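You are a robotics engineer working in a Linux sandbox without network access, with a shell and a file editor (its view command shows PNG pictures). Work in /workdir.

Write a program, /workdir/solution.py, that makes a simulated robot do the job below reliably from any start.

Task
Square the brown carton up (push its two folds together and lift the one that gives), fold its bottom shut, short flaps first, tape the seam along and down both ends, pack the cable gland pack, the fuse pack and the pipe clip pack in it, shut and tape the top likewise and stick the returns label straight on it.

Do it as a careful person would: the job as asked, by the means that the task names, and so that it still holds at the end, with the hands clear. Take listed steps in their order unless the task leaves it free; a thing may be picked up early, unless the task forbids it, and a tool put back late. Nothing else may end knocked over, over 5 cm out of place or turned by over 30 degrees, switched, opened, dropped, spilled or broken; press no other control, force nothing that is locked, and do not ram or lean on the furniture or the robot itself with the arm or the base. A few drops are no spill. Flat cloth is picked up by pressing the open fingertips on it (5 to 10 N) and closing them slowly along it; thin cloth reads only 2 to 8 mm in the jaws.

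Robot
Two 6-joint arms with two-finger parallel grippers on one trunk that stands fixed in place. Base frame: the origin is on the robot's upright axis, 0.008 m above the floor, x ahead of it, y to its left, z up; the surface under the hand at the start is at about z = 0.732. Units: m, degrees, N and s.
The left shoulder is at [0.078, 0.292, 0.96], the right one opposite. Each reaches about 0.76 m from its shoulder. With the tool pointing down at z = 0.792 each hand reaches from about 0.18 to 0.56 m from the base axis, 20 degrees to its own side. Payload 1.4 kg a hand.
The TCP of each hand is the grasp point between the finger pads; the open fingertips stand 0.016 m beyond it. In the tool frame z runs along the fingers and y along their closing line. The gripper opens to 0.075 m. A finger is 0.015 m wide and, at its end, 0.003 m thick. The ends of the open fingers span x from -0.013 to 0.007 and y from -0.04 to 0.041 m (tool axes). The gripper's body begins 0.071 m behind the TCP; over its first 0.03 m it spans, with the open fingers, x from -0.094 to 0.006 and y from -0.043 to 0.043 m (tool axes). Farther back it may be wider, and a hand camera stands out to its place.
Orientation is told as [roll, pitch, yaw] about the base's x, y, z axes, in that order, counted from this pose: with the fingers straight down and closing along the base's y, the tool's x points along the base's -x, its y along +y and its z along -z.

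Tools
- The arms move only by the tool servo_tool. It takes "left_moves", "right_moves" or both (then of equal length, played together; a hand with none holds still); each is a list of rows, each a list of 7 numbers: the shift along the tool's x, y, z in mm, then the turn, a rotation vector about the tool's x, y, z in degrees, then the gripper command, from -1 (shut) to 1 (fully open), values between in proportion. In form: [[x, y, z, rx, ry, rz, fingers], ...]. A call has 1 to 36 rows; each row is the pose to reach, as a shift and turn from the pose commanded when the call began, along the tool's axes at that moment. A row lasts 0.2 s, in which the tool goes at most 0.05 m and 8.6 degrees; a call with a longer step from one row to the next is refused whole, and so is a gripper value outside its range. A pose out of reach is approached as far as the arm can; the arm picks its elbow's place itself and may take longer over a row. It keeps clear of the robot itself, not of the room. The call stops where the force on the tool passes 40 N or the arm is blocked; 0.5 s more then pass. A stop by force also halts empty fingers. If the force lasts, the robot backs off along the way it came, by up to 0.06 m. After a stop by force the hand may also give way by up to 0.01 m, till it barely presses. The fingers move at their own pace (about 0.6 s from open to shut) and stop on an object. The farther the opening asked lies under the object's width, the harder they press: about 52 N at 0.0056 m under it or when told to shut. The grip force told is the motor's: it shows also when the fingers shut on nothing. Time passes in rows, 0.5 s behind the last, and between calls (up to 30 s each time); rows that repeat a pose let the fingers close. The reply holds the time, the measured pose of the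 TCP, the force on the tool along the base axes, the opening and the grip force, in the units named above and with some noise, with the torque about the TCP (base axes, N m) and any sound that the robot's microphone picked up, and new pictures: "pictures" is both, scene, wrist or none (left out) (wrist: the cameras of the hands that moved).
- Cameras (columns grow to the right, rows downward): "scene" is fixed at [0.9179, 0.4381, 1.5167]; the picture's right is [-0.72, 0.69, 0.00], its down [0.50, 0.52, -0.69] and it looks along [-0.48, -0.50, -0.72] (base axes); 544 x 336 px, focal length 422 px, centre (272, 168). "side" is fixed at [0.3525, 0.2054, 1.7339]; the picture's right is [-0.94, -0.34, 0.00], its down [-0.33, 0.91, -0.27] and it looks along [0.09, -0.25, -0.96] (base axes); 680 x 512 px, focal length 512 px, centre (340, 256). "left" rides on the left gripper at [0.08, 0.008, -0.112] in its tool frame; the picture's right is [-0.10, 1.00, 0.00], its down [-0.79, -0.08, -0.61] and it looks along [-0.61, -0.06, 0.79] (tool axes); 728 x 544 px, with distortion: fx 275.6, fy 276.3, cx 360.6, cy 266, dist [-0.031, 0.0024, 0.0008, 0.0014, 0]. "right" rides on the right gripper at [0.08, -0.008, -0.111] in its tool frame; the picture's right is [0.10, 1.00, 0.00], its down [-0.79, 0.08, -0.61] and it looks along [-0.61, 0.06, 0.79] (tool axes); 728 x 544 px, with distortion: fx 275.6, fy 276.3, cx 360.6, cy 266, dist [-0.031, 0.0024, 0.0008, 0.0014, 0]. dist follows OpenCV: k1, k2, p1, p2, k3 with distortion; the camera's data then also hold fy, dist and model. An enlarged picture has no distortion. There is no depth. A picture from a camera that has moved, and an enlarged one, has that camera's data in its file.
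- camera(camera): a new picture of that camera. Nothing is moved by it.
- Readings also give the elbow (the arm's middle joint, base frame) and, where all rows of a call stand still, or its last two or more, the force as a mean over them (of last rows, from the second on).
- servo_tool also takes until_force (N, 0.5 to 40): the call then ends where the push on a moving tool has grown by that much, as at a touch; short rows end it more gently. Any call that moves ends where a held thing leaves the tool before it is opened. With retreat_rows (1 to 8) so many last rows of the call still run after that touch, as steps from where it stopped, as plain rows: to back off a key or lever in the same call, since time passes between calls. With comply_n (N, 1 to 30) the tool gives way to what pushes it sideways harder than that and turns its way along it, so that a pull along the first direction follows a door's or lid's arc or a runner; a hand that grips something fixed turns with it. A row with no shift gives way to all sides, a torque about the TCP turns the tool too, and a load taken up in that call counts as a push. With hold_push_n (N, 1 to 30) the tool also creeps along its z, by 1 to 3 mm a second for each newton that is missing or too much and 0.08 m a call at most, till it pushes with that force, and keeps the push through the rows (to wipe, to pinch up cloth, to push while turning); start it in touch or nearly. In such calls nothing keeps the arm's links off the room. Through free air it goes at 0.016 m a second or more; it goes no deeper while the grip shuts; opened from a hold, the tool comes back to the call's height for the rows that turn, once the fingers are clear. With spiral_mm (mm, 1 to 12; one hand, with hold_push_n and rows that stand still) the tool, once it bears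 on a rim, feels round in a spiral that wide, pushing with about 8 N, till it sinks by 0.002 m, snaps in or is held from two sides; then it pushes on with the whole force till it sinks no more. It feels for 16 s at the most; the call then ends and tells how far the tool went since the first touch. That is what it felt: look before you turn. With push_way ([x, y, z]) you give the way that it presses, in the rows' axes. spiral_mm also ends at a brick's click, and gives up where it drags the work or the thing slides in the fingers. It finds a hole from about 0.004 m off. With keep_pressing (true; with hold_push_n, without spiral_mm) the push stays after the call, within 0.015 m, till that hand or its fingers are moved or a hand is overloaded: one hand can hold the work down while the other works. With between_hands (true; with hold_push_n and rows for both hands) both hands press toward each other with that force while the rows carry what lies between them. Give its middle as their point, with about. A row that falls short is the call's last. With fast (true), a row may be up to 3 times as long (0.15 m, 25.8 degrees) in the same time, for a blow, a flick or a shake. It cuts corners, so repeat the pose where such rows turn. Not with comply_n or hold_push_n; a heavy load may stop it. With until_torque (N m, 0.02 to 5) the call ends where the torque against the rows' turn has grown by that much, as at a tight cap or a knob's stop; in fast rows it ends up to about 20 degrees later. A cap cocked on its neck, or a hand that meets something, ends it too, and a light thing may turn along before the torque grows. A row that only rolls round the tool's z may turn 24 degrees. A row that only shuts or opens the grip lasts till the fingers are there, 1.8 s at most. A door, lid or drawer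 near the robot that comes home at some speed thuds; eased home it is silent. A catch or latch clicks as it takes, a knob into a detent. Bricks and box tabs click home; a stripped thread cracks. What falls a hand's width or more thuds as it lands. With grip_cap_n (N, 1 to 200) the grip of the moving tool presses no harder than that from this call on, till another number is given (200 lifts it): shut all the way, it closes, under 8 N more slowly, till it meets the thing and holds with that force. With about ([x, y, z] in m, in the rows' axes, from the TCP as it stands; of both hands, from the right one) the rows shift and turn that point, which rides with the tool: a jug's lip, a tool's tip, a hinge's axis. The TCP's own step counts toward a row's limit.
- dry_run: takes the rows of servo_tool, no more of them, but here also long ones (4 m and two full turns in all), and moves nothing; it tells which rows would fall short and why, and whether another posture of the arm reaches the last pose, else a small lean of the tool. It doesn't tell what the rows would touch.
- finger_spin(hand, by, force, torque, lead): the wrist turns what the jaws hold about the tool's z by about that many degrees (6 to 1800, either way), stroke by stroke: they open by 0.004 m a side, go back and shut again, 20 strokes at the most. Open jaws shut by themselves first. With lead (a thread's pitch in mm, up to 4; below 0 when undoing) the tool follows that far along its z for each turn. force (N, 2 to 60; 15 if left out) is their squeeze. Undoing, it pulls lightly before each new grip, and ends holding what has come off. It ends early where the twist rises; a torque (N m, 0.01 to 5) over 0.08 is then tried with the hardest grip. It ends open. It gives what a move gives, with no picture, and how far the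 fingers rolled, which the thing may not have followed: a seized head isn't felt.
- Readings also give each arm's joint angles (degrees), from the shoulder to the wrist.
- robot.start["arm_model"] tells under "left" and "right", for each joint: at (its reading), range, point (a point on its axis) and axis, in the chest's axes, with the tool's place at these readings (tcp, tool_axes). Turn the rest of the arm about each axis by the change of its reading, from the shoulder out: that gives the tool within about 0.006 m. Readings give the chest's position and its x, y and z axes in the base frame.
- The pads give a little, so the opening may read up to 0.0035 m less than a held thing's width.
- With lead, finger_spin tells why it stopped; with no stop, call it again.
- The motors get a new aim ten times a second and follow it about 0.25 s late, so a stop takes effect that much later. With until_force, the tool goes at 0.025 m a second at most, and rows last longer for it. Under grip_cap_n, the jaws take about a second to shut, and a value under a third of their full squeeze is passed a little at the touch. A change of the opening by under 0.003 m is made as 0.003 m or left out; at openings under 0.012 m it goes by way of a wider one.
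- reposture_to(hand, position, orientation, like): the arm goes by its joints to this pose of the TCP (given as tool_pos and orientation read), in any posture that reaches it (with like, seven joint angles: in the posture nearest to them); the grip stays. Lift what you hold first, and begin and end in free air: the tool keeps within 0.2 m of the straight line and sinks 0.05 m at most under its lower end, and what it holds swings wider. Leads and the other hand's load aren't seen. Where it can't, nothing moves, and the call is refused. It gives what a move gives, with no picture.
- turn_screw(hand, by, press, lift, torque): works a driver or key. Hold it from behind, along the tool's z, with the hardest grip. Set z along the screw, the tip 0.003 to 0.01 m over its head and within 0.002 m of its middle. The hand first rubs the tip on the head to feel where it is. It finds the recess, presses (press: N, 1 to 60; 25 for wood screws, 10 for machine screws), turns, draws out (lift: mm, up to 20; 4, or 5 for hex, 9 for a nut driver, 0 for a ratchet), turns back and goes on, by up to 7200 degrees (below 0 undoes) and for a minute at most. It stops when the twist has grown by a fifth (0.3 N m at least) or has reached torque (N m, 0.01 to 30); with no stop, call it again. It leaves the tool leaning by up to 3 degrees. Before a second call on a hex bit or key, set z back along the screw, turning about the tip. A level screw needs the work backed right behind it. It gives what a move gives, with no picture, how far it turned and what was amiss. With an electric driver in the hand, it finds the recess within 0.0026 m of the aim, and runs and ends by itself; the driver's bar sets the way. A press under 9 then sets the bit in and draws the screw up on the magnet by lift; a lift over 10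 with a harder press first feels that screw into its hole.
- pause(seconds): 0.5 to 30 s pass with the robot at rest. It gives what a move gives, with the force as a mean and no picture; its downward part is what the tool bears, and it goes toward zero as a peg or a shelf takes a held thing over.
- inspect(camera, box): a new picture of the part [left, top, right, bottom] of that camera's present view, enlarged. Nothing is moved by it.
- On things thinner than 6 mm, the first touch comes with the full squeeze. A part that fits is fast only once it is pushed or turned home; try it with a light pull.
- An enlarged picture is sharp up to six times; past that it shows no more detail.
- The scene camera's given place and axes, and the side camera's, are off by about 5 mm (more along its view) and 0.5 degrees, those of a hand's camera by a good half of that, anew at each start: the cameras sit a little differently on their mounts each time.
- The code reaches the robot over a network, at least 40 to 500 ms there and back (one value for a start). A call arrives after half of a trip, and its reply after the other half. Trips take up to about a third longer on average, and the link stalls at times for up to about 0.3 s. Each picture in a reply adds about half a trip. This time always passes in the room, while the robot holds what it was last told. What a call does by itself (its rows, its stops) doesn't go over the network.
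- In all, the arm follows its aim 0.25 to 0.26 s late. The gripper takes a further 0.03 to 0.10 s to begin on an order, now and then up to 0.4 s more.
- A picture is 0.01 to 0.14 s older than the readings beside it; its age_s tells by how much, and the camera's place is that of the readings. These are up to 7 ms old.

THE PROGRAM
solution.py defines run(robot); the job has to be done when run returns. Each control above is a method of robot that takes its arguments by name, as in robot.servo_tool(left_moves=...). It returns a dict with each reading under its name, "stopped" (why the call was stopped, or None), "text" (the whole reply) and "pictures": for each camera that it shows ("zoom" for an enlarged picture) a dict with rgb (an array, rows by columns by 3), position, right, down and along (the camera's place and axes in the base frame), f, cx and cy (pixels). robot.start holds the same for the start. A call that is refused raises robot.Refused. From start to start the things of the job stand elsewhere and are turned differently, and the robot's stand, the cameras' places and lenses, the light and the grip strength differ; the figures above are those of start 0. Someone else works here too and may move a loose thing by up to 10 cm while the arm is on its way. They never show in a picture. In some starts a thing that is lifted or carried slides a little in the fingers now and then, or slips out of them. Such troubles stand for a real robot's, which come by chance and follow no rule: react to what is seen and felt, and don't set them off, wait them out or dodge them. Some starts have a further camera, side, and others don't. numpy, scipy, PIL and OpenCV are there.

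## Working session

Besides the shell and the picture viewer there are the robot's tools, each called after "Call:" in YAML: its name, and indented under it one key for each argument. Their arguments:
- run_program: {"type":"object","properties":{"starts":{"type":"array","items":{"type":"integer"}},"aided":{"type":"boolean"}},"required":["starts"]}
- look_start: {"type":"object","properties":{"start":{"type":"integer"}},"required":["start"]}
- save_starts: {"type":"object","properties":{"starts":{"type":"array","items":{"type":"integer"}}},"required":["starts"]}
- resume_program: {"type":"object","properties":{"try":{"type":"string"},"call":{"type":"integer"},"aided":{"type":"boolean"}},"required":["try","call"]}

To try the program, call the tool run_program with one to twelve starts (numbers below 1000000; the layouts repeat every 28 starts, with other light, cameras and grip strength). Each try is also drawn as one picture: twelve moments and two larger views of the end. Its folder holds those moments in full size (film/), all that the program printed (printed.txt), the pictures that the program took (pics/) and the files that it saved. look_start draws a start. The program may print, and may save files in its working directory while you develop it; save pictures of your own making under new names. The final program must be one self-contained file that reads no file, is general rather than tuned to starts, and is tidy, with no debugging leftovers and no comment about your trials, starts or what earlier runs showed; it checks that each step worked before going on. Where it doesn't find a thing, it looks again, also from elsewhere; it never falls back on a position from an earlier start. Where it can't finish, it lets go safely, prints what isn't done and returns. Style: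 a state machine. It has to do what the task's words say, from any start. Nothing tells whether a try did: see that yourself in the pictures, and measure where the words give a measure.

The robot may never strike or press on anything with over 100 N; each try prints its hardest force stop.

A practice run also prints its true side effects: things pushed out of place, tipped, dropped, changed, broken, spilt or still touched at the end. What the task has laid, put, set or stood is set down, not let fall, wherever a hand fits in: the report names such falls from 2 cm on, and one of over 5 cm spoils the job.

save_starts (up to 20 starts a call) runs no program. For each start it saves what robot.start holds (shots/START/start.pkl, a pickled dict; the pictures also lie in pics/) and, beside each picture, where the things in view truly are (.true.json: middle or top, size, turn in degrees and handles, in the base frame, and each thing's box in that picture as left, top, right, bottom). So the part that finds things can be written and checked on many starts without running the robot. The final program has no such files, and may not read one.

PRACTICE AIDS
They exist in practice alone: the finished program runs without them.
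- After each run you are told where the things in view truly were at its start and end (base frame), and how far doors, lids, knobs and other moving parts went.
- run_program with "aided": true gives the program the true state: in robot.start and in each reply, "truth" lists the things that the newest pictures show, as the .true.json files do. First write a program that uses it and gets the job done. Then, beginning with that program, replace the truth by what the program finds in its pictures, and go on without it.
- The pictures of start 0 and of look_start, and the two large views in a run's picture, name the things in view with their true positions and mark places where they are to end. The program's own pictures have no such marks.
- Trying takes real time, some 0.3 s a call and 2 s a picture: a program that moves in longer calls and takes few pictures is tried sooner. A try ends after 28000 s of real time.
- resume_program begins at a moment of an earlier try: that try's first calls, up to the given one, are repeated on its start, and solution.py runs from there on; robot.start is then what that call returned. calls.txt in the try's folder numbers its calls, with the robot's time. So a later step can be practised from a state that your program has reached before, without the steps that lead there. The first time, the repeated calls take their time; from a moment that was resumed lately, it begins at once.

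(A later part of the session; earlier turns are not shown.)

View /workdir/runs/110_start73/film.png

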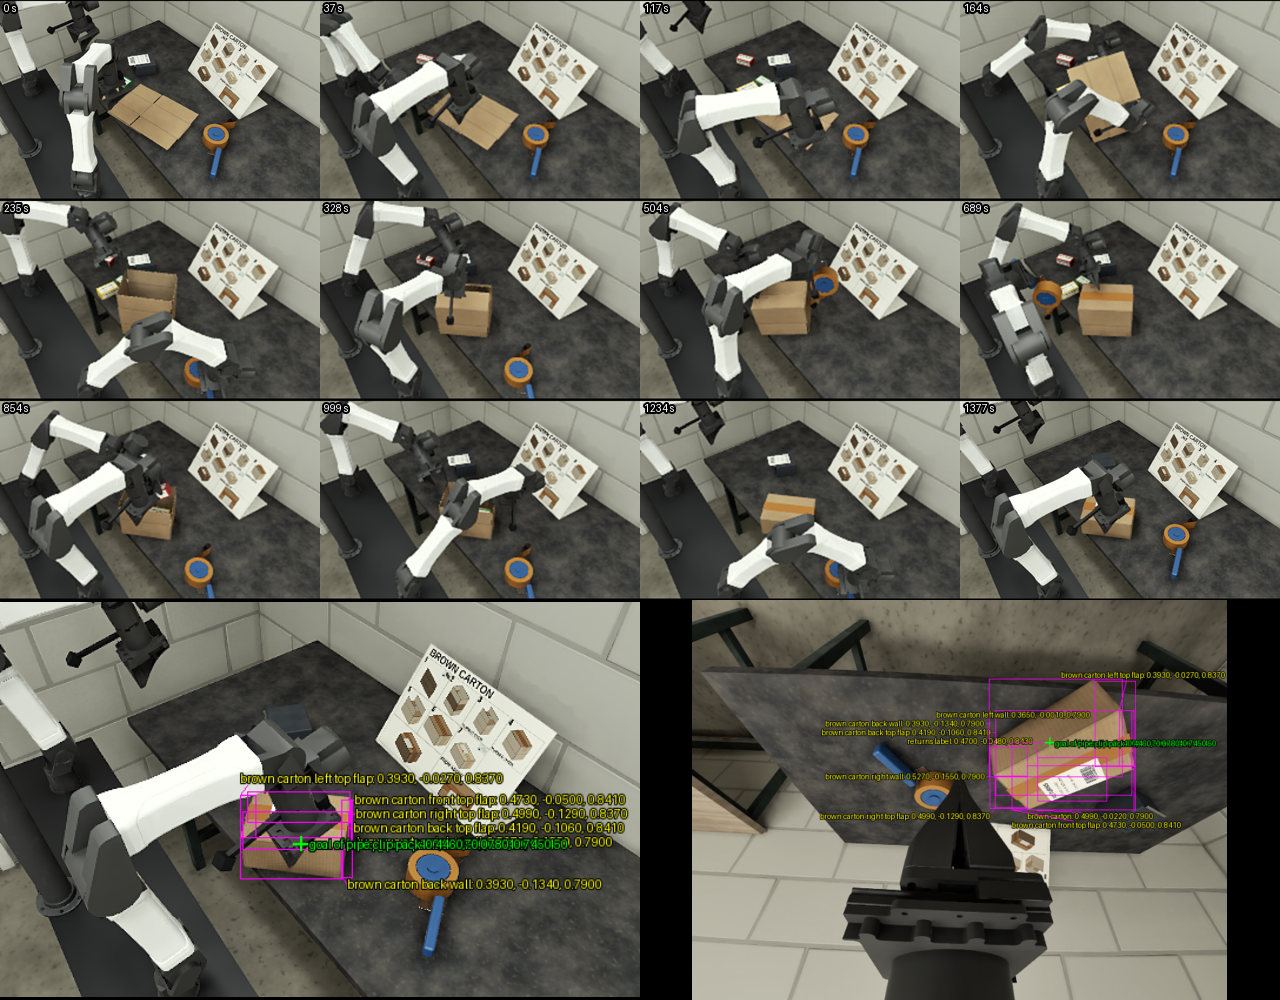

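```bash
cd /workdir && sed -n 95,474p core.py
```

```text
def apart(A, B):
    """Distance and angle between two poses."""
    c = (np.trace(A[:3, :3].T @ B[:3, :3]) - 1) / 2
    return np.linalg.norm(A[:3, 3] - B[:3, 3]), np.degrees(np.arccos(np.clip(c, -1, 1)))


def blend(A, B, t):
    w = rotvec(A[:3, :3].T @ B[:3, :3])
    R = A[:3, :3] @ Rotation.from_rotvec(w * t, degrees=True).as_matrix()
    return pose(A[:3, 3] * (1 - t) + B[:3, 3] * t, R)


# ---------------------------------------------------------------- the arms

JOINT_LOW = np.array([-148, -88, 2, -88, 2, -118.0])
JOINT_HIGH = np.array([173, 118, 175, 88, 178, 118.0])
STIFFNESS = np.array([80, 80, 80, 10, 10, 10.0])        # N m per radian
DEAD_BAND = np.array([0.1, 0.6, 0.5, 0.6, 0.4, 0.3])    # degrees by which friction holds a joint back
MOST_TRIM = np.array([2, 2, 2, 7, 7, 7])
UPPER_ARM, FOREARM, WRIST_LINK, ELBOW_OFFSET = 0.264, 0.2522, 0.074, np.radians(13.76)
WRIST = np.array([-0.0441, 0, -0.1664])                 # in tool axes
TIP = np.array([0, 0, 0.016])
OPEN = 0.075


def dot(a, b):
    return (a * b).sum(-1)


def ik(sign, T):
    """Joint angles of the left (+1) or right (-1) arm for tool poses, and the reach left over."""
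    x, z = T[..., :3, 0], T[..., :3, 2]
    W = T[..., :3, 3] + T[..., :3, :3] @ WRIST - [0.06, 0.3 * sign, 0.96]
    az = np.arctan2(W[..., 1], W[..., 0])
    out = np.multiply.outer(np.cos(az), X) + np.multiply.outer(np.sin(az), Y)
    phi = np.arctan2(dot(z, out), z[..., 2]) % (2 * np.pi)
    r = dot(W, out) - 0.02 - WRIST_LINK * np.sin(phi)
    h = W[..., 2] - WRIST_LINK * np.cos(phi)
    span = np.hypot(r, h)
    bend = np.arccos(np.clip((span ** 2 - UPPER_ARM ** 2 - FOREARM ** 2) / (2 * UPPER_ARM * FOREARM), -1, 1))
    q2 = np.arctan2(r, h) - np.arctan2(FOREARM * np.sin(bend), UPPER_ARM + FOREARM * np.cos(bend))
    q3 = bend + ELBOW_OFFSET
    q5 = np.pi / 2 + sign * np.arcsin(np.clip(cross(out, z)[..., 2], -1, 1))
    a5 = -np.cos(phi)[..., None] * out + np.multiply.outer(np.sin(phi), Z)
    q6 = sign * np.arctan2(dot(cross(a5, x), z), -dot(a5, x))
    return np.degrees(np.stack([-sign * az, q2, q3, phi - q2 - q3, q5, q6], -1)), UPPER_ARM + FOREARM - span


def fk(sign, q):
    """Tool poses for joint angles, with a point on and the direction of each joint's axis."""
    q = np.moveaxis(np.radians(q), -1, 0)[..., None]
    out = np.cos(q[0]) * X - sign * np.sin(q[0]) * Y
    side = cross(Z, out)

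    def lean(a):
        return np.sin(a) * out + np.cos(a) * Z

    base = np.array([0.06, 0.3 * sign, 0.96]) + 0 * out
    shoulder = base + 0.02 * out
    elbow = shoulder + UPPER_ARM * lean(q[1])
    cuff = elbow + FOREARM * lean(q[1] + q[2] - ELBOW_OFFSET)
    phi = q[1] + q[2] + q[3]
    wrist = cuff + WRIST_LINK * lean(phi)
    a5 = lean(phi - np.pi / 2)
    z = np.sin(q[4]) * lean(phi) - sign * np.cos(q[4]) * side
    x = sign * np.sin(q[5]) * cross(z, a5) - np.cos(q[5]) * a5
    T = np.zeros(x.shape[:-1] + (4, 4))
    T[..., :3, :] = np.stack([x, cross(z, x), z, wrist - WRIST[0] * x - WRIST[2] * z], -1)
    T[..., 3, 3] = 1
    return (T, np.stack([base, shoulder, elbow, cuff, wrist, wrist], -2),
            np.stack([0 * out - sign * Z, side, side, side, sign * a5, -sign * z], -2))


# Balls (x, y, z, radius; millimetres, tool axes) that enclose one finger and the rest of the hand.
FINGER_BALLS = np.array([(1, 1, 12, 5), (-3, 2, 0, 8), (-3, 4, -16, 9), (-18, 4, -18, 9), (-6, 10, -34, 12),
                         (-30, 10, -36, 12), (-8, 13, -55, 14), (-33, 13, -55, 14), (-58, 13, -55, 14),
                         (-83, 13, -60, 14)]) / 1000
HAND_BALLS = np.array([(x, y, -75, 18) for x in (-9, -44, -79) for y in (-30, 0, 30)]
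                      + [(-44, 0, z, 34) for z in (-105, -135, -165, -190)]
                      + [(x, 0, -122, 10) for x in (0, 20, 40, 60)] + [(87, 0, -122, 17), (-83, 0, -100, 20)]) / 1000


class Block:
    """An oriented box that the arms keep clear of."""

    def __init__(self, T, size, middle=(0, 0, 0)):
        self.T, self.half = T @ pose(middle), np.asarray(size, float) / 2

    def distance(self, points):
        d = np.abs((points - self.T[:3, 3]) @ self.T[:3, :3]) - self.half
        return np.linalg.norm(np.maximum(d, 0), axis=-1) + np.minimum(d.max(-1), 0)


class Balls:
    """Balls (x, y, z, radius) that an arm keeps clear of."""

    def __init__(self, balls):
        self.balls = balls

    def distance(self, points):
        parts = np.array_split(points.reshape(-1, 3), 1 + points.size // 15000)
        return np.concatenate([(cdist(part, self.balls[:, :3]) - self.balls[:, 3]).min(1) for part in parts]).reshape(points.shape[:-1])


TRUNK = [Block(pose((0.0, 0, 0.78)), (0.31, 0.86, 0.16)), Block(pose((-0.03, 0, 1.3)), (0.08, 0.08, 1.0)),
         Block(pose((0.06, 0.3, 0.9)), (0.13, 0.13, 0.2)), Block(pose((0.06, -0.3, 0.9)), (0.13, 0.13, 0.2))]


class Way:
    """A waypoint: where the tool is to be, the force it is to exert there and its opening."""

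    def __init__(self, T, force=(0, 0, 0), gap=None):
        self.T, self.force, self.gap = T, np.asarray(force, float), gap


class Arm:
    """One soft arm. Its joints and its foot lie a little off what is told of them, and commands lead
    the wanted pose by what load and friction take away."""

    def __init__(self, name, reply):
        self.name, self.sign = name, 1 if name == 'left' else -1
        self.offset, self.shift = np.zeros(6), np.zeros(3)
        self.read(reply)
        self.order = self.gap
        self.carry()
        self.halted()

    def read(self, reply):
        self.told = pose(reply[self.name + '_tool_pos'], rpy(*reply[self.name + '_orientation']))
        self.T = self.truly(self.told)
        self.q = ik(self.sign, self.T)[0]
        self.gap = reply[self.name + '_finger_gap']

    def truly(self, told):
        return shifted(fk(self.sign, ik(self.sign, told)[0] + self.offset)[0], self.shift)

    def as_told(self, T):
        return fk(self.sign, ik(self.sign, shifted(T, -self.shift))[0] - self.offset)[0]

    def calibrate(self, offset, shift):
        goal, self.offset, self.shift = self.as_told(self.goal), offset, shift
        self.T, self.goal = self.truly(self.told), self.truly(goal)
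        self.q = ik(self.sign, self.T)[0]

    def leeway(self, T):
        """How far poses are inside the arm's limits, in degrees or millimetres of reach."""
        q, slack = ik(self.sign, T)
        return np.minimum(np.minimum(q - self.offset - JOINT_LOW, JOINT_HIGH + self.offset - q).min(-1), slack * 1000)

    def halted(self):
        self.command, self.goal = self.told, self.T
        self.force, self.lead, self.trim = np.zeros(3), np.zeros(6), np.zeros(6)

    def carry(self, weight=0.0, middle=TIP, contact=TIP, balls=()):
        """Tells the arm what it holds: its weight, middle, working point and shape, in tool axes."""
        self.weight, self.middle, self.contact, self.load = weight, middle, contact, np.reshape(balls, (-1, 4))

    def balls(self, q, gap=None):
        """The balls that enclose the arm and its load at these joint angles."""
        finger = FINGER_BALLS + [0, (self.gap if gap is None else gap) / 2, 0, 0]
        local = np.vstack([finger, finger * [1, -1, 1, 1], HAND_BALLS, self.load])
        T, joints, axes = fk(self.sign, q)
        hand = np.swapaxes(T[..., :3, :3] @ local[:, :3].T, -1, -2) + T[..., None, :3, 3]
        elbow, cuff, wrist = joints[..., 2, :], joints[..., 3, :], joints[..., 4, :]
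        crook = elbow + 0.24 * cross(cuff - elbow, axes[..., 2, :])
        links = [wrist + d * self.sign * axes[..., 4, :] for d in (0.035, 0.065)]
        links += [cuff + t * (crook - cuff) for t in np.linspace(0, 1, 6)] + [elbow]
        middles = np.concatenate([hand, np.stack(links, -2)], -2)
        radii = np.concatenate([local[:, 3], [0.046, 0.046, 0.046, 0.048, 0.052, 0.06, 0.068, 0.068, 0.06]])
        return np.concatenate([middles, np.broadcast_to(radii[:, None], middles.shape[:-1] + (1,))], -1)

    def clearance(self, q, obstacles, gap=None):
        balls = self.balls(q, gap)
        return np.min([(o.distance(balls[..., :3]) - balls[..., 3]).min(-1) for o in obstacles], 0)

    def route(self, T, obstacles, other, gap, margin=0.025):
        """Poses that lead the arm to T past the obstacles and the other arm when joined in joint space, or None.
        The robot itself judges its arms as they are commanded."""
        obstacles, judged = obstacles + [Balls(other.balls(other.q))], TRUNK + [Balls(other.balls(ik(other.sign, other.command)[0]))]

        def clearance(q):
            return np.minimum(self.clearance(q, obstacles, gap), self.clearance(q - self.offset, judged, gap))

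        ends = np.array([ik(self.sign, self.goal)[0], ik(self.sign, T)[0]])
        room = np.minimum(clearance(ends) - 0.003, margin)

        def free(a, b):
            q = np.linspace(a, b, int(np.abs(b - a).max() / 2.5) + 2)
            need = np.minimum((room + 0.0006 * np.abs(q[:, None] - ends).max(-1)).min(1), margin)
            return (clearance(q) >= need).all()

        if free(*ends):
            return [T]
        rng = np.random.default_rng(0)
        trees, weight = ([[ends[0]]], [[ends[1]]]), np.array([1, 1, 0.8, 0.5, 0.4, 0.2])
        for i in range(1500):
            spread = (8 + i / 15) / np.sqrt(weight)
            q = np.clip(rng.normal(ends[0] + rng.random() * (ends[1] - ends[0]), spread), JOINT_LOW + 8, JOINT_HIGH - 8)
            if q[2] < 25 or np.abs(ik(self.sign, fk(self.sign, q)[0])[0] - q).max() > 1 or not free(q, q):
                continue
            joined = []
            for tree in trees:
                near = sorted(tree, key=lambda path: np.linalg.norm((path[-1] - q) * weight))[:3]
                path = next((path for path in near if free(path[-1], q)), None)
                if path is not None:
                    tree.append(path + [q])
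                    joined.append(path)
            if len(joined) == 2:
                path, at, poses = joined[0] + [q] + joined[1][::-1], 0, []
                while at < len(path) - 1:
                    at = next(k for k in range(len(path) - 1, at, -1) if k == at + 1 or free(path[at], path[k]))
                    poses.append(fk(self.sign, path[at])[0])
                return poses
        return None

    def levers(self, q, point):
        """Motion of a point of the tool per radian of each joint."""
        T, points, axes = fk(self.sign, q)
        return cross(axes, (T[..., :3, :] @ [*point, 1])[..., None, :] - points)

    def pressing(self, poses, force):
        """Where the tool is commanded to when its fingertips exert a force in these poses."""
        q = ik(self.sign, poses)[0]
        return fk(self.sign, q + np.degrees(self.levers(q, TIP) @ force / STIFFNESS))[0]

    def step(self, T, force):
        """Moves the goal on to T and returns the command that brings the tool there."""
        q = ik(self.sign, T)[0]
        change = q - ik(self.sign, self.goal)[0]
        self.lead = np.clip(self.lead + change / 0.4, -1, 1)
        self.trim = self.trim * np.exp(-np.abs(change).max() / 25)
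        self.goal, self.force = T, force
        torque = self.levers(q, self.contact) @ force + self.levers(q, self.middle) @ (self.weight * Z)
        return self.as_told(fk(self.sign, q + np.degrees(torque / STIFFNESS) + self.lead * DEAD_BAND + self.trim)[0])

    def error(self):
        """Where the contact point is, less where it is meant to be."""
        return app(self.T, self.contact) - app(self.goal, self.contact)

    def correct(self, blocked=()):
        """Works the remaining error into the next command, except along blocked directions."""
        goal = shifted(self.goal, sum((d * (d @ self.error()) for d in blocked), np.zeros(3)))
        miss = ik(self.sign, goal)[0] - self.q
        off = np.abs(miss) > 0.12
        self.trim = np.clip(self.trim + 0.8 * miss * off, -MOST_TRIM, MOST_TRIM)
        self.lead = np.where(off & (miss * self.lead < 0), 0.5 * np.sign(miss), self.lead)

    def resistance(self, direction):
        """The force that the contact point meets along a direction, reckoned from how far it lags."""
        levers = self.levers(self.q, self.contact)
        give = levers.T / STIFFNESS @ levers @ direction
        return self.force @ direction - give @ self.error() / (give @ give)

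    def push(self):
        """The force that the contact point exerts, reckoned from how far the joints are bent."""
        torque = STIFFNESS * np.radians(ik(self.sign, self.command)[0] - ik(self.sign, self.told)[0])
        torque -= self.levers(self.q, self.middle) @ (self.weight * Z)
        trust = 1 / (STIFFNESS * (DEAD_BAND + 0.1))
        return np.linalg.lstsq(self.levers(self.q, self.contact) * trust[:, None], torque * trust, rcond=None)[0]


class Body:
    """Both arms."""

    def __init__(self, robot):
        self.robot, self.heard, self.trail = robot, '', []
        self.left, self.right = self.arms = Arm('left', robot.start), Arm('right', robot.start)

    def take(self, reply):
        for arm in self.arms:
            arm.read(reply)
        self.heard += ' '.join(re.findall('heard: (.*)', reply['text']))
        return reply

    def move(self, left=None, right=None, speed=0.2, rest=0, by_joints=False, **options):
        """Leads the arms through waypoints together."""
        ways = {}
        for arm, way in ((self.left, left), (self.right, right)):
            if way is not None:
                ways[arm] = [w if isinstance(w, Way) else Way(w) for w in (way if isinstance(way, list) else [way])]
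        rows = []
        for i in range(max(map(len, ways.values()))):
            legs = {arm: (Way(arm.goal, arm.force, arm.order), way[min(i, len(way) - 1)]) for arm, way in ways.items()}
            count = max(self.rows_for(arm, a.T, b.T, speed, by_joints) for arm, (a, b) in legs.items())
            self.trail.append({arm: None if by_joints else Way(arm.goal, gap=arm.order) for arm in ways})
            for t in np.arange(1, count + 1) / count:
                rows.append({})
                for arm, (a, b) in legs.items():
                    if by_joints:
                        T = fk(arm.sign, (1 - t) * ik(arm.sign, a.T)[0] + t * ik(arm.sign, b.T)[0])[0]
                    else:
                        T = blend(a.T, b.T, t)
                    arm.order = a.gap if b.gap is None else b.gap if by_joints else (1 - t) * a.gap + t * b.gap
                    rows[-1][arm] = arm.step(T, (1 - t) * a.force + t * b.force), arm.order
        self.play(rows + rows[-1:] * rest, options)

    @staticmethod
    def rows_for(arm, A, B, speed, by_joints):
        length, angle = apart(A, B)
        if by_joints:
            angle = max(angle, np.abs(ik(arm.sign, A)[0] - ik(arm.sign, B)[0]).max())
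        return max(1, int(np.ceil(max(length / (0.2 * speed), angle / min(8.3, 3 + 25 * speed)))))

    def play(self, rows, options):
        """Sends rows of commands. A stop makes both arms slack, so one that only holds still is told its command
        again. Something that slides out of a hand which carries nothing is no reason to stop."""
        moving, through, self.heard = list(rows[0]), True, ''
        while rows:
            batch, last = [], {arm: arm.command for arm in rows[0]}
            for row in rows:
                parts = max(self.rows_for(arm, last[arm], T, 0.24, False) for arm, (T, _) in row.items())
                batch += [{arm: (blend(last[arm], T, (k + 1) / parts), gap) for arm, (T, gap) in row.items()}
                          for k in range(parts)]
                last = {arm: T for arm, (T, _) in row.items()}
            moves = {}
            for arm in last:
                steps = [(inv(arm.command) @ row[arm][0], row[arm][1]) for row in batch[:36]]
                moves[arm.name + '_moves'] = [
                    [*(1000 * D[:3, 3]).tolist(), *rotvec(D[:3, :3]).tolist(), min(1.0, float(2 * gap / OPEN - 1))]
                    for D, gap in steps]
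                arm.command = batch[:36][-1][arm][0]
            reply = self.take(self.robot.servo_tool(**moves, **options))
            stop, rows = reply['stopped'], batch[36:]
            if stop:
                still = {arm: (arm.command, arm.order) for arm in self.arms if arm not in moving and through}
                for arm in self.arms:
                    arm.command = arm.told
                if 'left the tool' in stop and not any(arm.weight and arm.name + ' hand' in stop for arm in self.arms):
                    rows = [{**still, **row} for row in batch[int(re.search(r'\d+|$', stop).group() or 36):] or batch[-1:]]
                else:
                    rows, through = [still] * bool(still), False
            elif 'would meet' in reply['text']:
                self.relax(moving)
                rows, through = [], False
        if not through:
            for arm in moving:
                arm.halted()
            raise Setback('an arm has met something')

    def clear(self, *arms):
        """Notes that these arms are in free air."""
        self.trail.append(dict.fromkeys(arms))

    def go(self, arm, way, **options):
        self.move(**{arm.name: way}, **options)

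    def other(self, arm):
        return self.right if arm is self.left else self.left

    def travel(self, arm, T, obstacles, gap=None):
        """Takes an arm to T through free air."""
        poses = arm.route(T, obstacles, self.other(arm), max(arm.gap, gap or 0))
        if poses is None:
            raise Setback('no free way for the %s arm' % arm.name)
        self.go(arm, [Way(P, gap=gap) for P in poses], by_joints=True)

    def settle(self, *arms, within=0.002, blocked=(), tries=3):
        """Corrects the arms until their contact points are where they are meant to be. Returns whether they are."""
        for left in range(tries, -1, -1):
            off = [arm for arm in arms if
                   np.linalg.norm(arm.error() - sum((d * (d @ arm.error()) for d in blocked), np.zeros(3))) > within]
            if not off or not left:
                return not off
            for arm in off:
                arm.correct(blocked)
            self.move(**{arm.name: Way(arm.goal, arm.force) for arm in off})

    def grip(self, arm, gap, cap=200):
        self.go(arm, Way(arm.goal, arm.force, gap), rest=7, grip_cap_n=cap)
        return arm.gap

    def wait(self, seconds):
        self.take(self.robot.pause(seconds=seconds))

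    def relax(self, arms):
        """Commands arms to where they are, when it isn't known how much of a command they have taken."""
        for arm in arms:
            angles = Rotation.from_matrix(arm.told[:3, :3] @ DOWN).as_euler('xyz', degrees=True)
            with suppress(self.robot.Refused):
                self.robot.reposture_to(hand=arm.name, position=arm.told[:3, 3].tolist(), orientation=angles.tolist())
```

```bash
cd /workdir && for r in "73 586 596" "68 708 719" "57 549 560"; do set -- $r; echo == $1; awk -v a=$2 -v b=$3 '$1>=a && $1<=b' runs/110_start$1/log.txt | sed 's/ g [0-9]*//g; s/# wall.*@/@/' | cut -c1-150; done; grep -n "turn " runs/110_start74/log.txt | head -3
```

```text
== 73
  589 settle l 307,-28,845 e 0,2,-3 F -5,6,6 | r 526,-206,843 e 1,-0,-5 F 0,0,-0 @440,-72,864 y-38 t90 
  590 settle l 307,-31,849 e -0,-1,1 F -2,2,3 | r 525,-206,847 e 0,-0,-1 F -0,0,-0 @440,-72,864 y-38 t90 
  591 lead l 326,-48,848 e -0,-3,0 F -0,-0,0 | r 505,-191,846 e -1,-1,-2 F 0,1,-0 @440,-72,864 y-38 t90 
  592 lead l 326,-48,848 e 0,-2,-0 F 1,-1,1 | r 503,-189,846 e -3,0,-2 F -2,2,-0 @440,-71,864 y-38 t90 
  593 lead l 327,-49,849 e 0,-4,1 F 4,-4,1 | r 502,-189,848 e -3,1,0 F -5,5,-0 @442,-70,865 y-39 t91 
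  594 lead l 339,-58,950 e 13,-12,29 F -2,4,4 | r 484,-171,924 e -22,19,3 F -1,-1,2 @450,-83,816 y-63 t180 
  595 lead l 305,-27,919 e 2,-0,-2 F -7,8,6 | r 527,-207,921 e -2,2,1 F -0,-1,-0 @450,-83,893 y-63 t180 
  596 come_away l 304,-28,919 e 1,-1,-2 F -6,7,5 | r 527,-207,921 e -2,2,1 F -0,-1,-0 @450,-83,893 y-63 t180 
== 68
  710 settle l 297,-35,849 e -1,2,-6 F 2,-2,-2 | r 517,-212,856 e 1,0,1 F -0,0,-1 @444,-82,864 y-38 t90 
  711 settle l 299,-38,860 e 2,-1,5 F 1,-1,-1 @444,-82,864 y-38 t90 
  712 settle l 298,-38,858 e 1,-1,3 F 2,-3,-3 @444,-82,864 y-38 t90 
  713 lead l 314,-52,852 e -3,1,-3 F 3,-4,-3 | r 497,-198,851 e 0,-2,-4 F -1,1,-0 @444,-81,864 y-39 t90 
  714 lead l 315,-51,852 e -2,1,-3 F 5,-6,-3 | r 496,-197,851 e -1,-1,-4 F -3,2,0 @443,-81,864 y-38 t90 
  715 lead l 316,-51,852 e -0,2,-3 F 7,-7,-3 | r 495,-197,851 e -2,-0,-4 F -5,5,0 @440,-82,864 y-37 t90 
  716 lead l 317,-54,932 e -0,-1,5 F 5,-3,1 | r 496,-196,925 e -0,-0,-3 F -6,4,1 @385,-150,860 y-38 t138 
  717 lead l 380,6,955 e 7,-15,27 F -4,5,3 | r 477,-154,932 e -19,20,5 F 0,1,1 @434,-96,816 y-45 t180 
  718 lead l 355,46,927 e -3,-1,-1 F -4,5,4 | r 510,-198,930 e -1,1,3 F 0,-0,-0 @434,-96,816 y-45 t180 
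  719 come_away l 355,45,927 e -3,-1,-1 F -4,6,4 | r 510,-198,930 e -1,1,3 F 0,-0,-0 @434,-96,816 y-45 t180 
== 57
  549 travel r 486,-281,869 e 0,1,5 F 1,0,-1 @430,-141,876 y-46 t90 
  554 settle l 291,-79,863 e -1,1,-1 F 2,-1,-1 | r 486,-280,863 e 0,2,-1 F 1,-0,-2 @430,-141,876 y-46 t90 
  555 lead l 308,-99,866 e -1,-1,2 F 6,-7,-5 | r 470,-265,864 e 2,-1,0 F 1,1,-1 @430,-141,876 y-46 t90 
  556 lead l 309,-98,865 e -0,-0,1 F 6,-7,-4 | r 469,-264,864 e 1,0,0 F -1,2,-1 @430,-141,876 y-46 t90 
  557 lead l 310,-98,866 e 0,-0,2 F 9,-11,-4 | r 469,-263,864 e 0,1,-0 F -4,5,-1 @429,-141,876 y-46 t90 
  558 lead l 318,-111,972 e 9,-14,35 F 2,-0,0 | r 455,-249,941 e -13,15,4 F -1,0,-1 @372,-193,828 y-50 t180 
  559 lead l 287,-76,938 e -1,0,2 F 1,-0,-1 | r 489,-283,940 e -0,3,4 F -1,-1,-1 @372,-193,828 y-50 t180 
  560 come_away l 287,-76,939 e -1,1,2 F 0,0,-0 | r 489,-283,940 e -0,3,4 F -1,-1,-1 @372,-193,828 y-50 t180 
261:= 330 turn 598s wall 87 bbf=90 fbf=90 ftf=2 lbf=90 @428,-84,875 y-41 t90
278:= 352 turn 632s wall 87 fbf=90 lbf=90 rbf=90 @463,-63,904 y-59 t180
```

```bash
cd /workdir && for s in 68 73 57 69 27 74; do echo == $s; grep -E "^~ [0-9]+ hold|^= .*(take_gun|turn_gun|take_pack|return_gun|arrange)" runs/110_start$s/log.txt | sed -E "s/^= ([0-9]+) ([a-z_]+).*/[\2]/; s/^~ ([0-9]+) hold \('([^']*)', '([^']*)'.*/\1:\2/; s/^~ ([0-9]+) hold False.*/\1:F/" | tr '\n' ' '; echo; done; awk '($1>=228 && $1<=262)||($1=="~" && $2>=228 && $2<=262)' runs/110_start68/log.txt | grep -v settle| sed 's/# wall.*//' | cut -c1-150
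```

```text
== 68
[arrange] [turn_gun] 128:0,0,0 130:0,0,0 [take_gun] [take_gun] 445:2,0,-1 465:0,0,-1 548:-1,0,2 [take_gun] 605:-1,0,-1 625:0,0,0 686:-1,0,2 [take_pack] 784:-1,0,-8 787:1,0,1 [take_pack] 819:-0,0,-4 822:-0,0,-0 [take_pack] 853:-6,0,-4 856:0,-0,0 [take_pack] [take_gun] 1022:2,0,5 1041:1,0,-6 1102:-1,0,6 [return_gun] 1124:0,0,0 1126:0,0,0 
== 73
[arrange] [turn_gun] 133:0,0,0 135:0,0,0 [take_gun] 241:-1,0,-0 261:-0,0,-0 338:-0,0,0 [take_gun] 361:-2,0,-1 381:0,0,-0 448:-0,0,-8 [take_gun] 471:-1,0,0 491:1,0,-1 571:-3,0,-2 [take_pack] 641:-5,0,-3 644:0,0,-1 [take_pack] 677:-5,0,-5 680:1,0,-0 [take_pack] 710:-7,0,-8 729:-5,0,-9 750:-5,0,-10 771:-7,0,-9 790:-3,0,-3 793:-0,0,-1 [take_pack] [take_gun] 904:1,0,-0 924:-0,0,-1 986:-0,0,1 [return_gun] 1008:0,0,0 1010:0,0,0 
== 57
[arrange] 70:2,0,-6 72:0,0,0 93:-3,-0,-12 111:F 131:F 151:-5,0,-12 169:-3,0,-12 192:-4,0,-4 [arrange] 227:-5,0,-4 229:0,-0,-0 249:-3,0,-7 251:0,0,-2 [arrange] [turn_gun] 358:0,0,0 360:0,0,0 [take_gun] 465:-2,0,4 486:2,0,-1 536:-2,0,0 [take_pack] 638:-9,0,-7 660:-3,0,-10 680:-3,0,-10 701:-5,0,-11 720:-2,0,-10 742:-8,0,-10 761:-4,0,-9 [take_pack] 790:-6,0,-8 809:-6,0,-11 829:-6,0,-14 850:-6,0,-10 870:-6,0,-12 889:-10,0,-13 [take_pack] [take_pack] 
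== 69
[arrange] 73:-0,0,-4 75:-0,0,-0 95:-2,0,-8 113:-3,-0,-6 115:-0,0,0 [turn_gun] 183:0,0,0 185:0,0,0 [take_gun] 291:-2,0,7 310:1,0,-6 357:-1,0,6 [take_pack] 422:0,0,-7 425:F [take_pack] 454:4,0,-14 474:3,0,-9 496:3,0,-14 518:3,0,-2 520:-1,0,-1 541:4,0,-5 544:-0,0,-1 [take_pack] [take_pack] [take_pack] [take_pack] 
== 27
[arrange] 66:-6,0,-5 68:-0,0,0 [turn_gun] 164:0,0,0 166:0,0,0 [take_gun] 273:-4,0,1 307:0,0,-0 [take_gun] 334:1,0,1 354:1,0,-1 485:-4,0,7 [take_gun] 512:-0,0,1 532:0,0,0 615:1,0,1 [take_gun] 641:-1,0,3 661:1,0,-2 682:-0,0,2 [take_gun] [take_gun] [take_gun] [take_gun] 
== 74
[arrange] 70:5,0,-4 72:-0,0,1 [turn_gun] 148:0,0,0 150:0,0,0 [take_gun] 254:0,0,-0 275:1,0,-0 321:2,0,1 [take_pack] 388:0,0,-5 391:0,0,0 [take_pack] 423:-0,0,-3 426:0,-0,-0 [take_pack] 494:3,0,-6 497:-2,0,-3 [take_pack] [take_gun] 609:-1,0,1 629:-0,0,0 675:-0,0,-7 [return_gun] 692:0,0,0 694:0,0,0 
  228 travel r 369,-526,804 e -5,-1,-0 F 1,1,-3 g 50 
~ 232 tape gun False 4 share 0.47 False ('401,-465,767', 50.0)
  233 travel r 364,-467,923 e -3,1,1 F 0,1,-1 g 0 
~ 234 tape gun True 1 share 0.93 ('424,-436', 48) ('401,-465,767', 50.0)
  235 fetch r 374,-522,794 e -1,-0,-0 F 0,-0,0 g 0 
  236 fetch r 405,-520,784 e 19,-11,37 F 5,3,-15 g 0 
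  237 release r 405,-520,784 e 19,-11,37 F 5,3,-15 g 0 
  238 grip r 418,-529,788 e 32,-21,41 F 3,3,-14 g 49 
  239 release r 374,-523,822 e 2,1,1 F -1,-0,0 g 50 
~ 243 tape gun False 4 share 0.50 False ('399,-442,767', 50.0)
  244 travel r 368,-468,921 e -1,0,-1 F -0,0,-1 g 0 
~ 245 tape gun True 1 share 0.89 ('423,-413', 49) ('399,-442,767', 50.0)
  246 travel r 372,-497,799 e -1,4,-5 F -1,-1,3 g 50 
~ 250 tape gun False 4 share 0.47 False ('399,-442,767', 50.0)
  251 travel r 366,-445,922 e -3,1,-1 F 0,1,-2 g 0 
~ 252 tape gun True 1 share 0.91 ('423,-413', 48) ('399,-442,767', 50.0)
  253 fetch r 378,-499,795 e 5,-1,0 F -1,-1,3 g 0 
  255 fetch r 404,-495,784 e 20,-10,37 F 5,3,-15 g 0 
  256 release r 404,-495,784 e 20,-10,37 F 5,3,-15 g 0 
  257 grip r 418,-504,788 e 33,-19,41 F 2,3,-14 g 50 
  258 release r 371,-497,822 e -0,3,1 F -1,-0,1 g 50 
~ 262 tape gun False 4 share 0.50 False ('401,-419,767', 52.0)
```

```bash
cd /workdir && cat > rg <<'E'
#!/bin/sh
# rg RUN_start from to [grep -v pattern] [c: keep carton]
f=runs/$(echo $1 | sed 's/_/_start/')/log.txt
awk -v a=$2 -v b=$3 '{n=($1 ~ /^[0-9]+$/)?$1:$2} n>=a && n<=b' $f | grep -vE "${4:-xxxx}" | if [ -n "$5" ]; then cat; else sed 's/# wall.*//'; fi | tr -d "'()" | tr -s ' ' | cut -c1-${W:-150}
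E
chmod +x rg; ./rg 110_57 628 685 "travel|settle"; ./rg 110_69 562 600 "travel|settle"
```

```text
~ 631 cable gland pack True 4 share 0.56 696,218, 165 700,220,770, 165.0
 632 fetch l 683,218,797 e -2,-3,-3 F 0,0,-1 g 75 
 634 fetch l 722,208,769 e -1,-2,2 F 1,0,-1 g 75 
 636 grip l 726,210,770 e 3,-0,3 F 1,0,-1 g 53 
 637 fetch l 694,218,778 e -2,0,-11 F -3,1,4 g 53 
~ 638 hold -9,0,-7, 0,0,0, 693,219,767 693,221,772, 2
 639 fetch l 693,219,773 e -2,1,-10 F -2,1,4 g 53 
 640 release l 718,211,778 e -5,0,-12 F -2,1,4 g 53 
 641 grip l 720,211,781 e -3,0,-9 F -3,1,3 g 75 
 642 release l 677,218,821 e -1,-5,-8 F -3,1,4 g 75 
~ 646 cable gland pack True 4 share 0.64 685,220, 165 690,221,770, 165.0
~ 651 cable gland pack True 4 share 0.55 685,219, 165 690,221,770, 165.0
 652 fetch l 677,218,801 e 2,-4,2 F 1,1,-1 g 75 
 656 fetch l 710,212,767 e -2,-0,-1 F 1,0,-1 g 75 
 658 grip l 712,211,767 e -0,-1,-1 F 0,0,-1 g 53 
 659 fetch l 680,220,776 e -5,0,-14 F -4,1,5 g 53 
~ 660 hold -3,0,-10, 0,0,0, 685,218,767 685,221,773, 1
 661 fetch l 686,218,775 e -4,0,-11 F -3,1,4 g 53 
 662 release l 706,212,777 e -7,0,-13 F -2,1,4 g 53 
 663 grip l 707,212,778 e -5,0,-11 F -3,1,4 g 75 
 664 release l 667,220,821 e -1,-5,-8 F -4,1,4 g 75 
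~ 668 cable gland pack True 4 share 0.61 678,220, 163 683,222,770, 165.0
~ 673 cable gland pack True 4 share 0.58 678,219, 164 683,222,770, 165.0
 674 fetch l 667,218,798 e -1,-4,-2 F -1,1,0 g 75 
 677 fetch l 703,212,767 e -2,-0,-0 F 0,0,-1 g 75 
 678 grip l 703,211,767 e -2,-0,-0 F 0,0,-0 g 53 
 679 fetch l 673,220,777 e -5,0,-13 F -3,1,5 g 53 
~ 680 hold -3,0,-10, 0,0,0, 679,218,768 679,222,774, 2
 681 fetch l 680,218,775 e -4,-0,-9 F -3,1,4 g 53 
 682 release l 698,211,777 e -7,-0,-13 F -2,1,4 g 53 
 683 grip l 699,211,777 e -7,-0,-12 F -3,1,4 g 75 
 684 release l 658,220,821 e -3,-4,-7 F -3,1,4 g 75 
~ 562 carton 0.8549488054607508 3 share 0.85 414,-65,801 y-45.0 c92 0,0,0,0 
~ 564 fuse pack False 1 share 0.48 False 652,339,757, -180.0
~ 566 fuse pack True 1 share 0.82 650,340, -180 652,339,757, -180.0
 567 fetch l 634,339,792 e -1,-1,-1 F 1,-0,-2 g 0 
 568 fetch l 672,341,766 e 5,1,11 F 2,-0,-4 g 0 
 569 release l 674,341,766 e 6,0,12 F 2,-0,-3 g 0 
 570 grip l 672,340,763 e 5,-1,8 F 1,-0,-3 g 75 
 571 release l 629,338,799 e 0,-2,-1 F -1,0,2 g 75 
~ 572 fuse pack False 1 share 0.48 False 666,340,757, 180.0
~ 574 fuse pack True 1 share 0.89 664,343, -180 666,340,757, 180.0
~ 576 fuse pack False 1 share 0.48 False 666,340,757, 180.0
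~ 578 fuse pack True 1 share 0.84 665,342, 179 666,340,757, 180.0
 579 fetch l 651,340,793 e 1,-2,0 F 1,0,-1 g 0 
 580 fetch l 687,341,766 e 5,-0,11 F 1,-0,-3 g 0 
 581 release l 687,341,766 e 5,-0,11 F 1,-0,-2 g 0 
 582 grip l 684,341,759 e 2,-0,5 F 0,-0,-1 g 75 
 583 release l 644,340,798 e 1,-2,-3 F -1,0,2 g 75 
~ 584 fuse pack False 1 share 0.52 False 678,340,757, -180.0
~ 586 fuse pack True 1 share 0.80 677,342, -180 678,340,757, -180.0
~ 588 fuse pack False 1 share 0.48 False 678,340,757, -180.0
~ 590 fuse pack True 1 share 0.84 677,341, 179 678,340,757, -180.0
 591 fetch l 665,340,797 e 3,-1,4 F 1,0,-1 g 0 
 595 fetch l 700,343,765 e 6,2,10 F 0,-0,-2 g 0 
!SOUND 596 [thud]
 596 release l 698,345,762 e 3,4,8 F 1,-0,-2 g 0 
 597 grip l 698,343,762 e 3,2,7 F 1,-0,-2 g 75 
 598 release l 656,341,798 e 0,-1,-3 F -1,0,2 g 75 
~ 599 fuse pack False 1 share 0.00 False 671,387,17, -177.0
```

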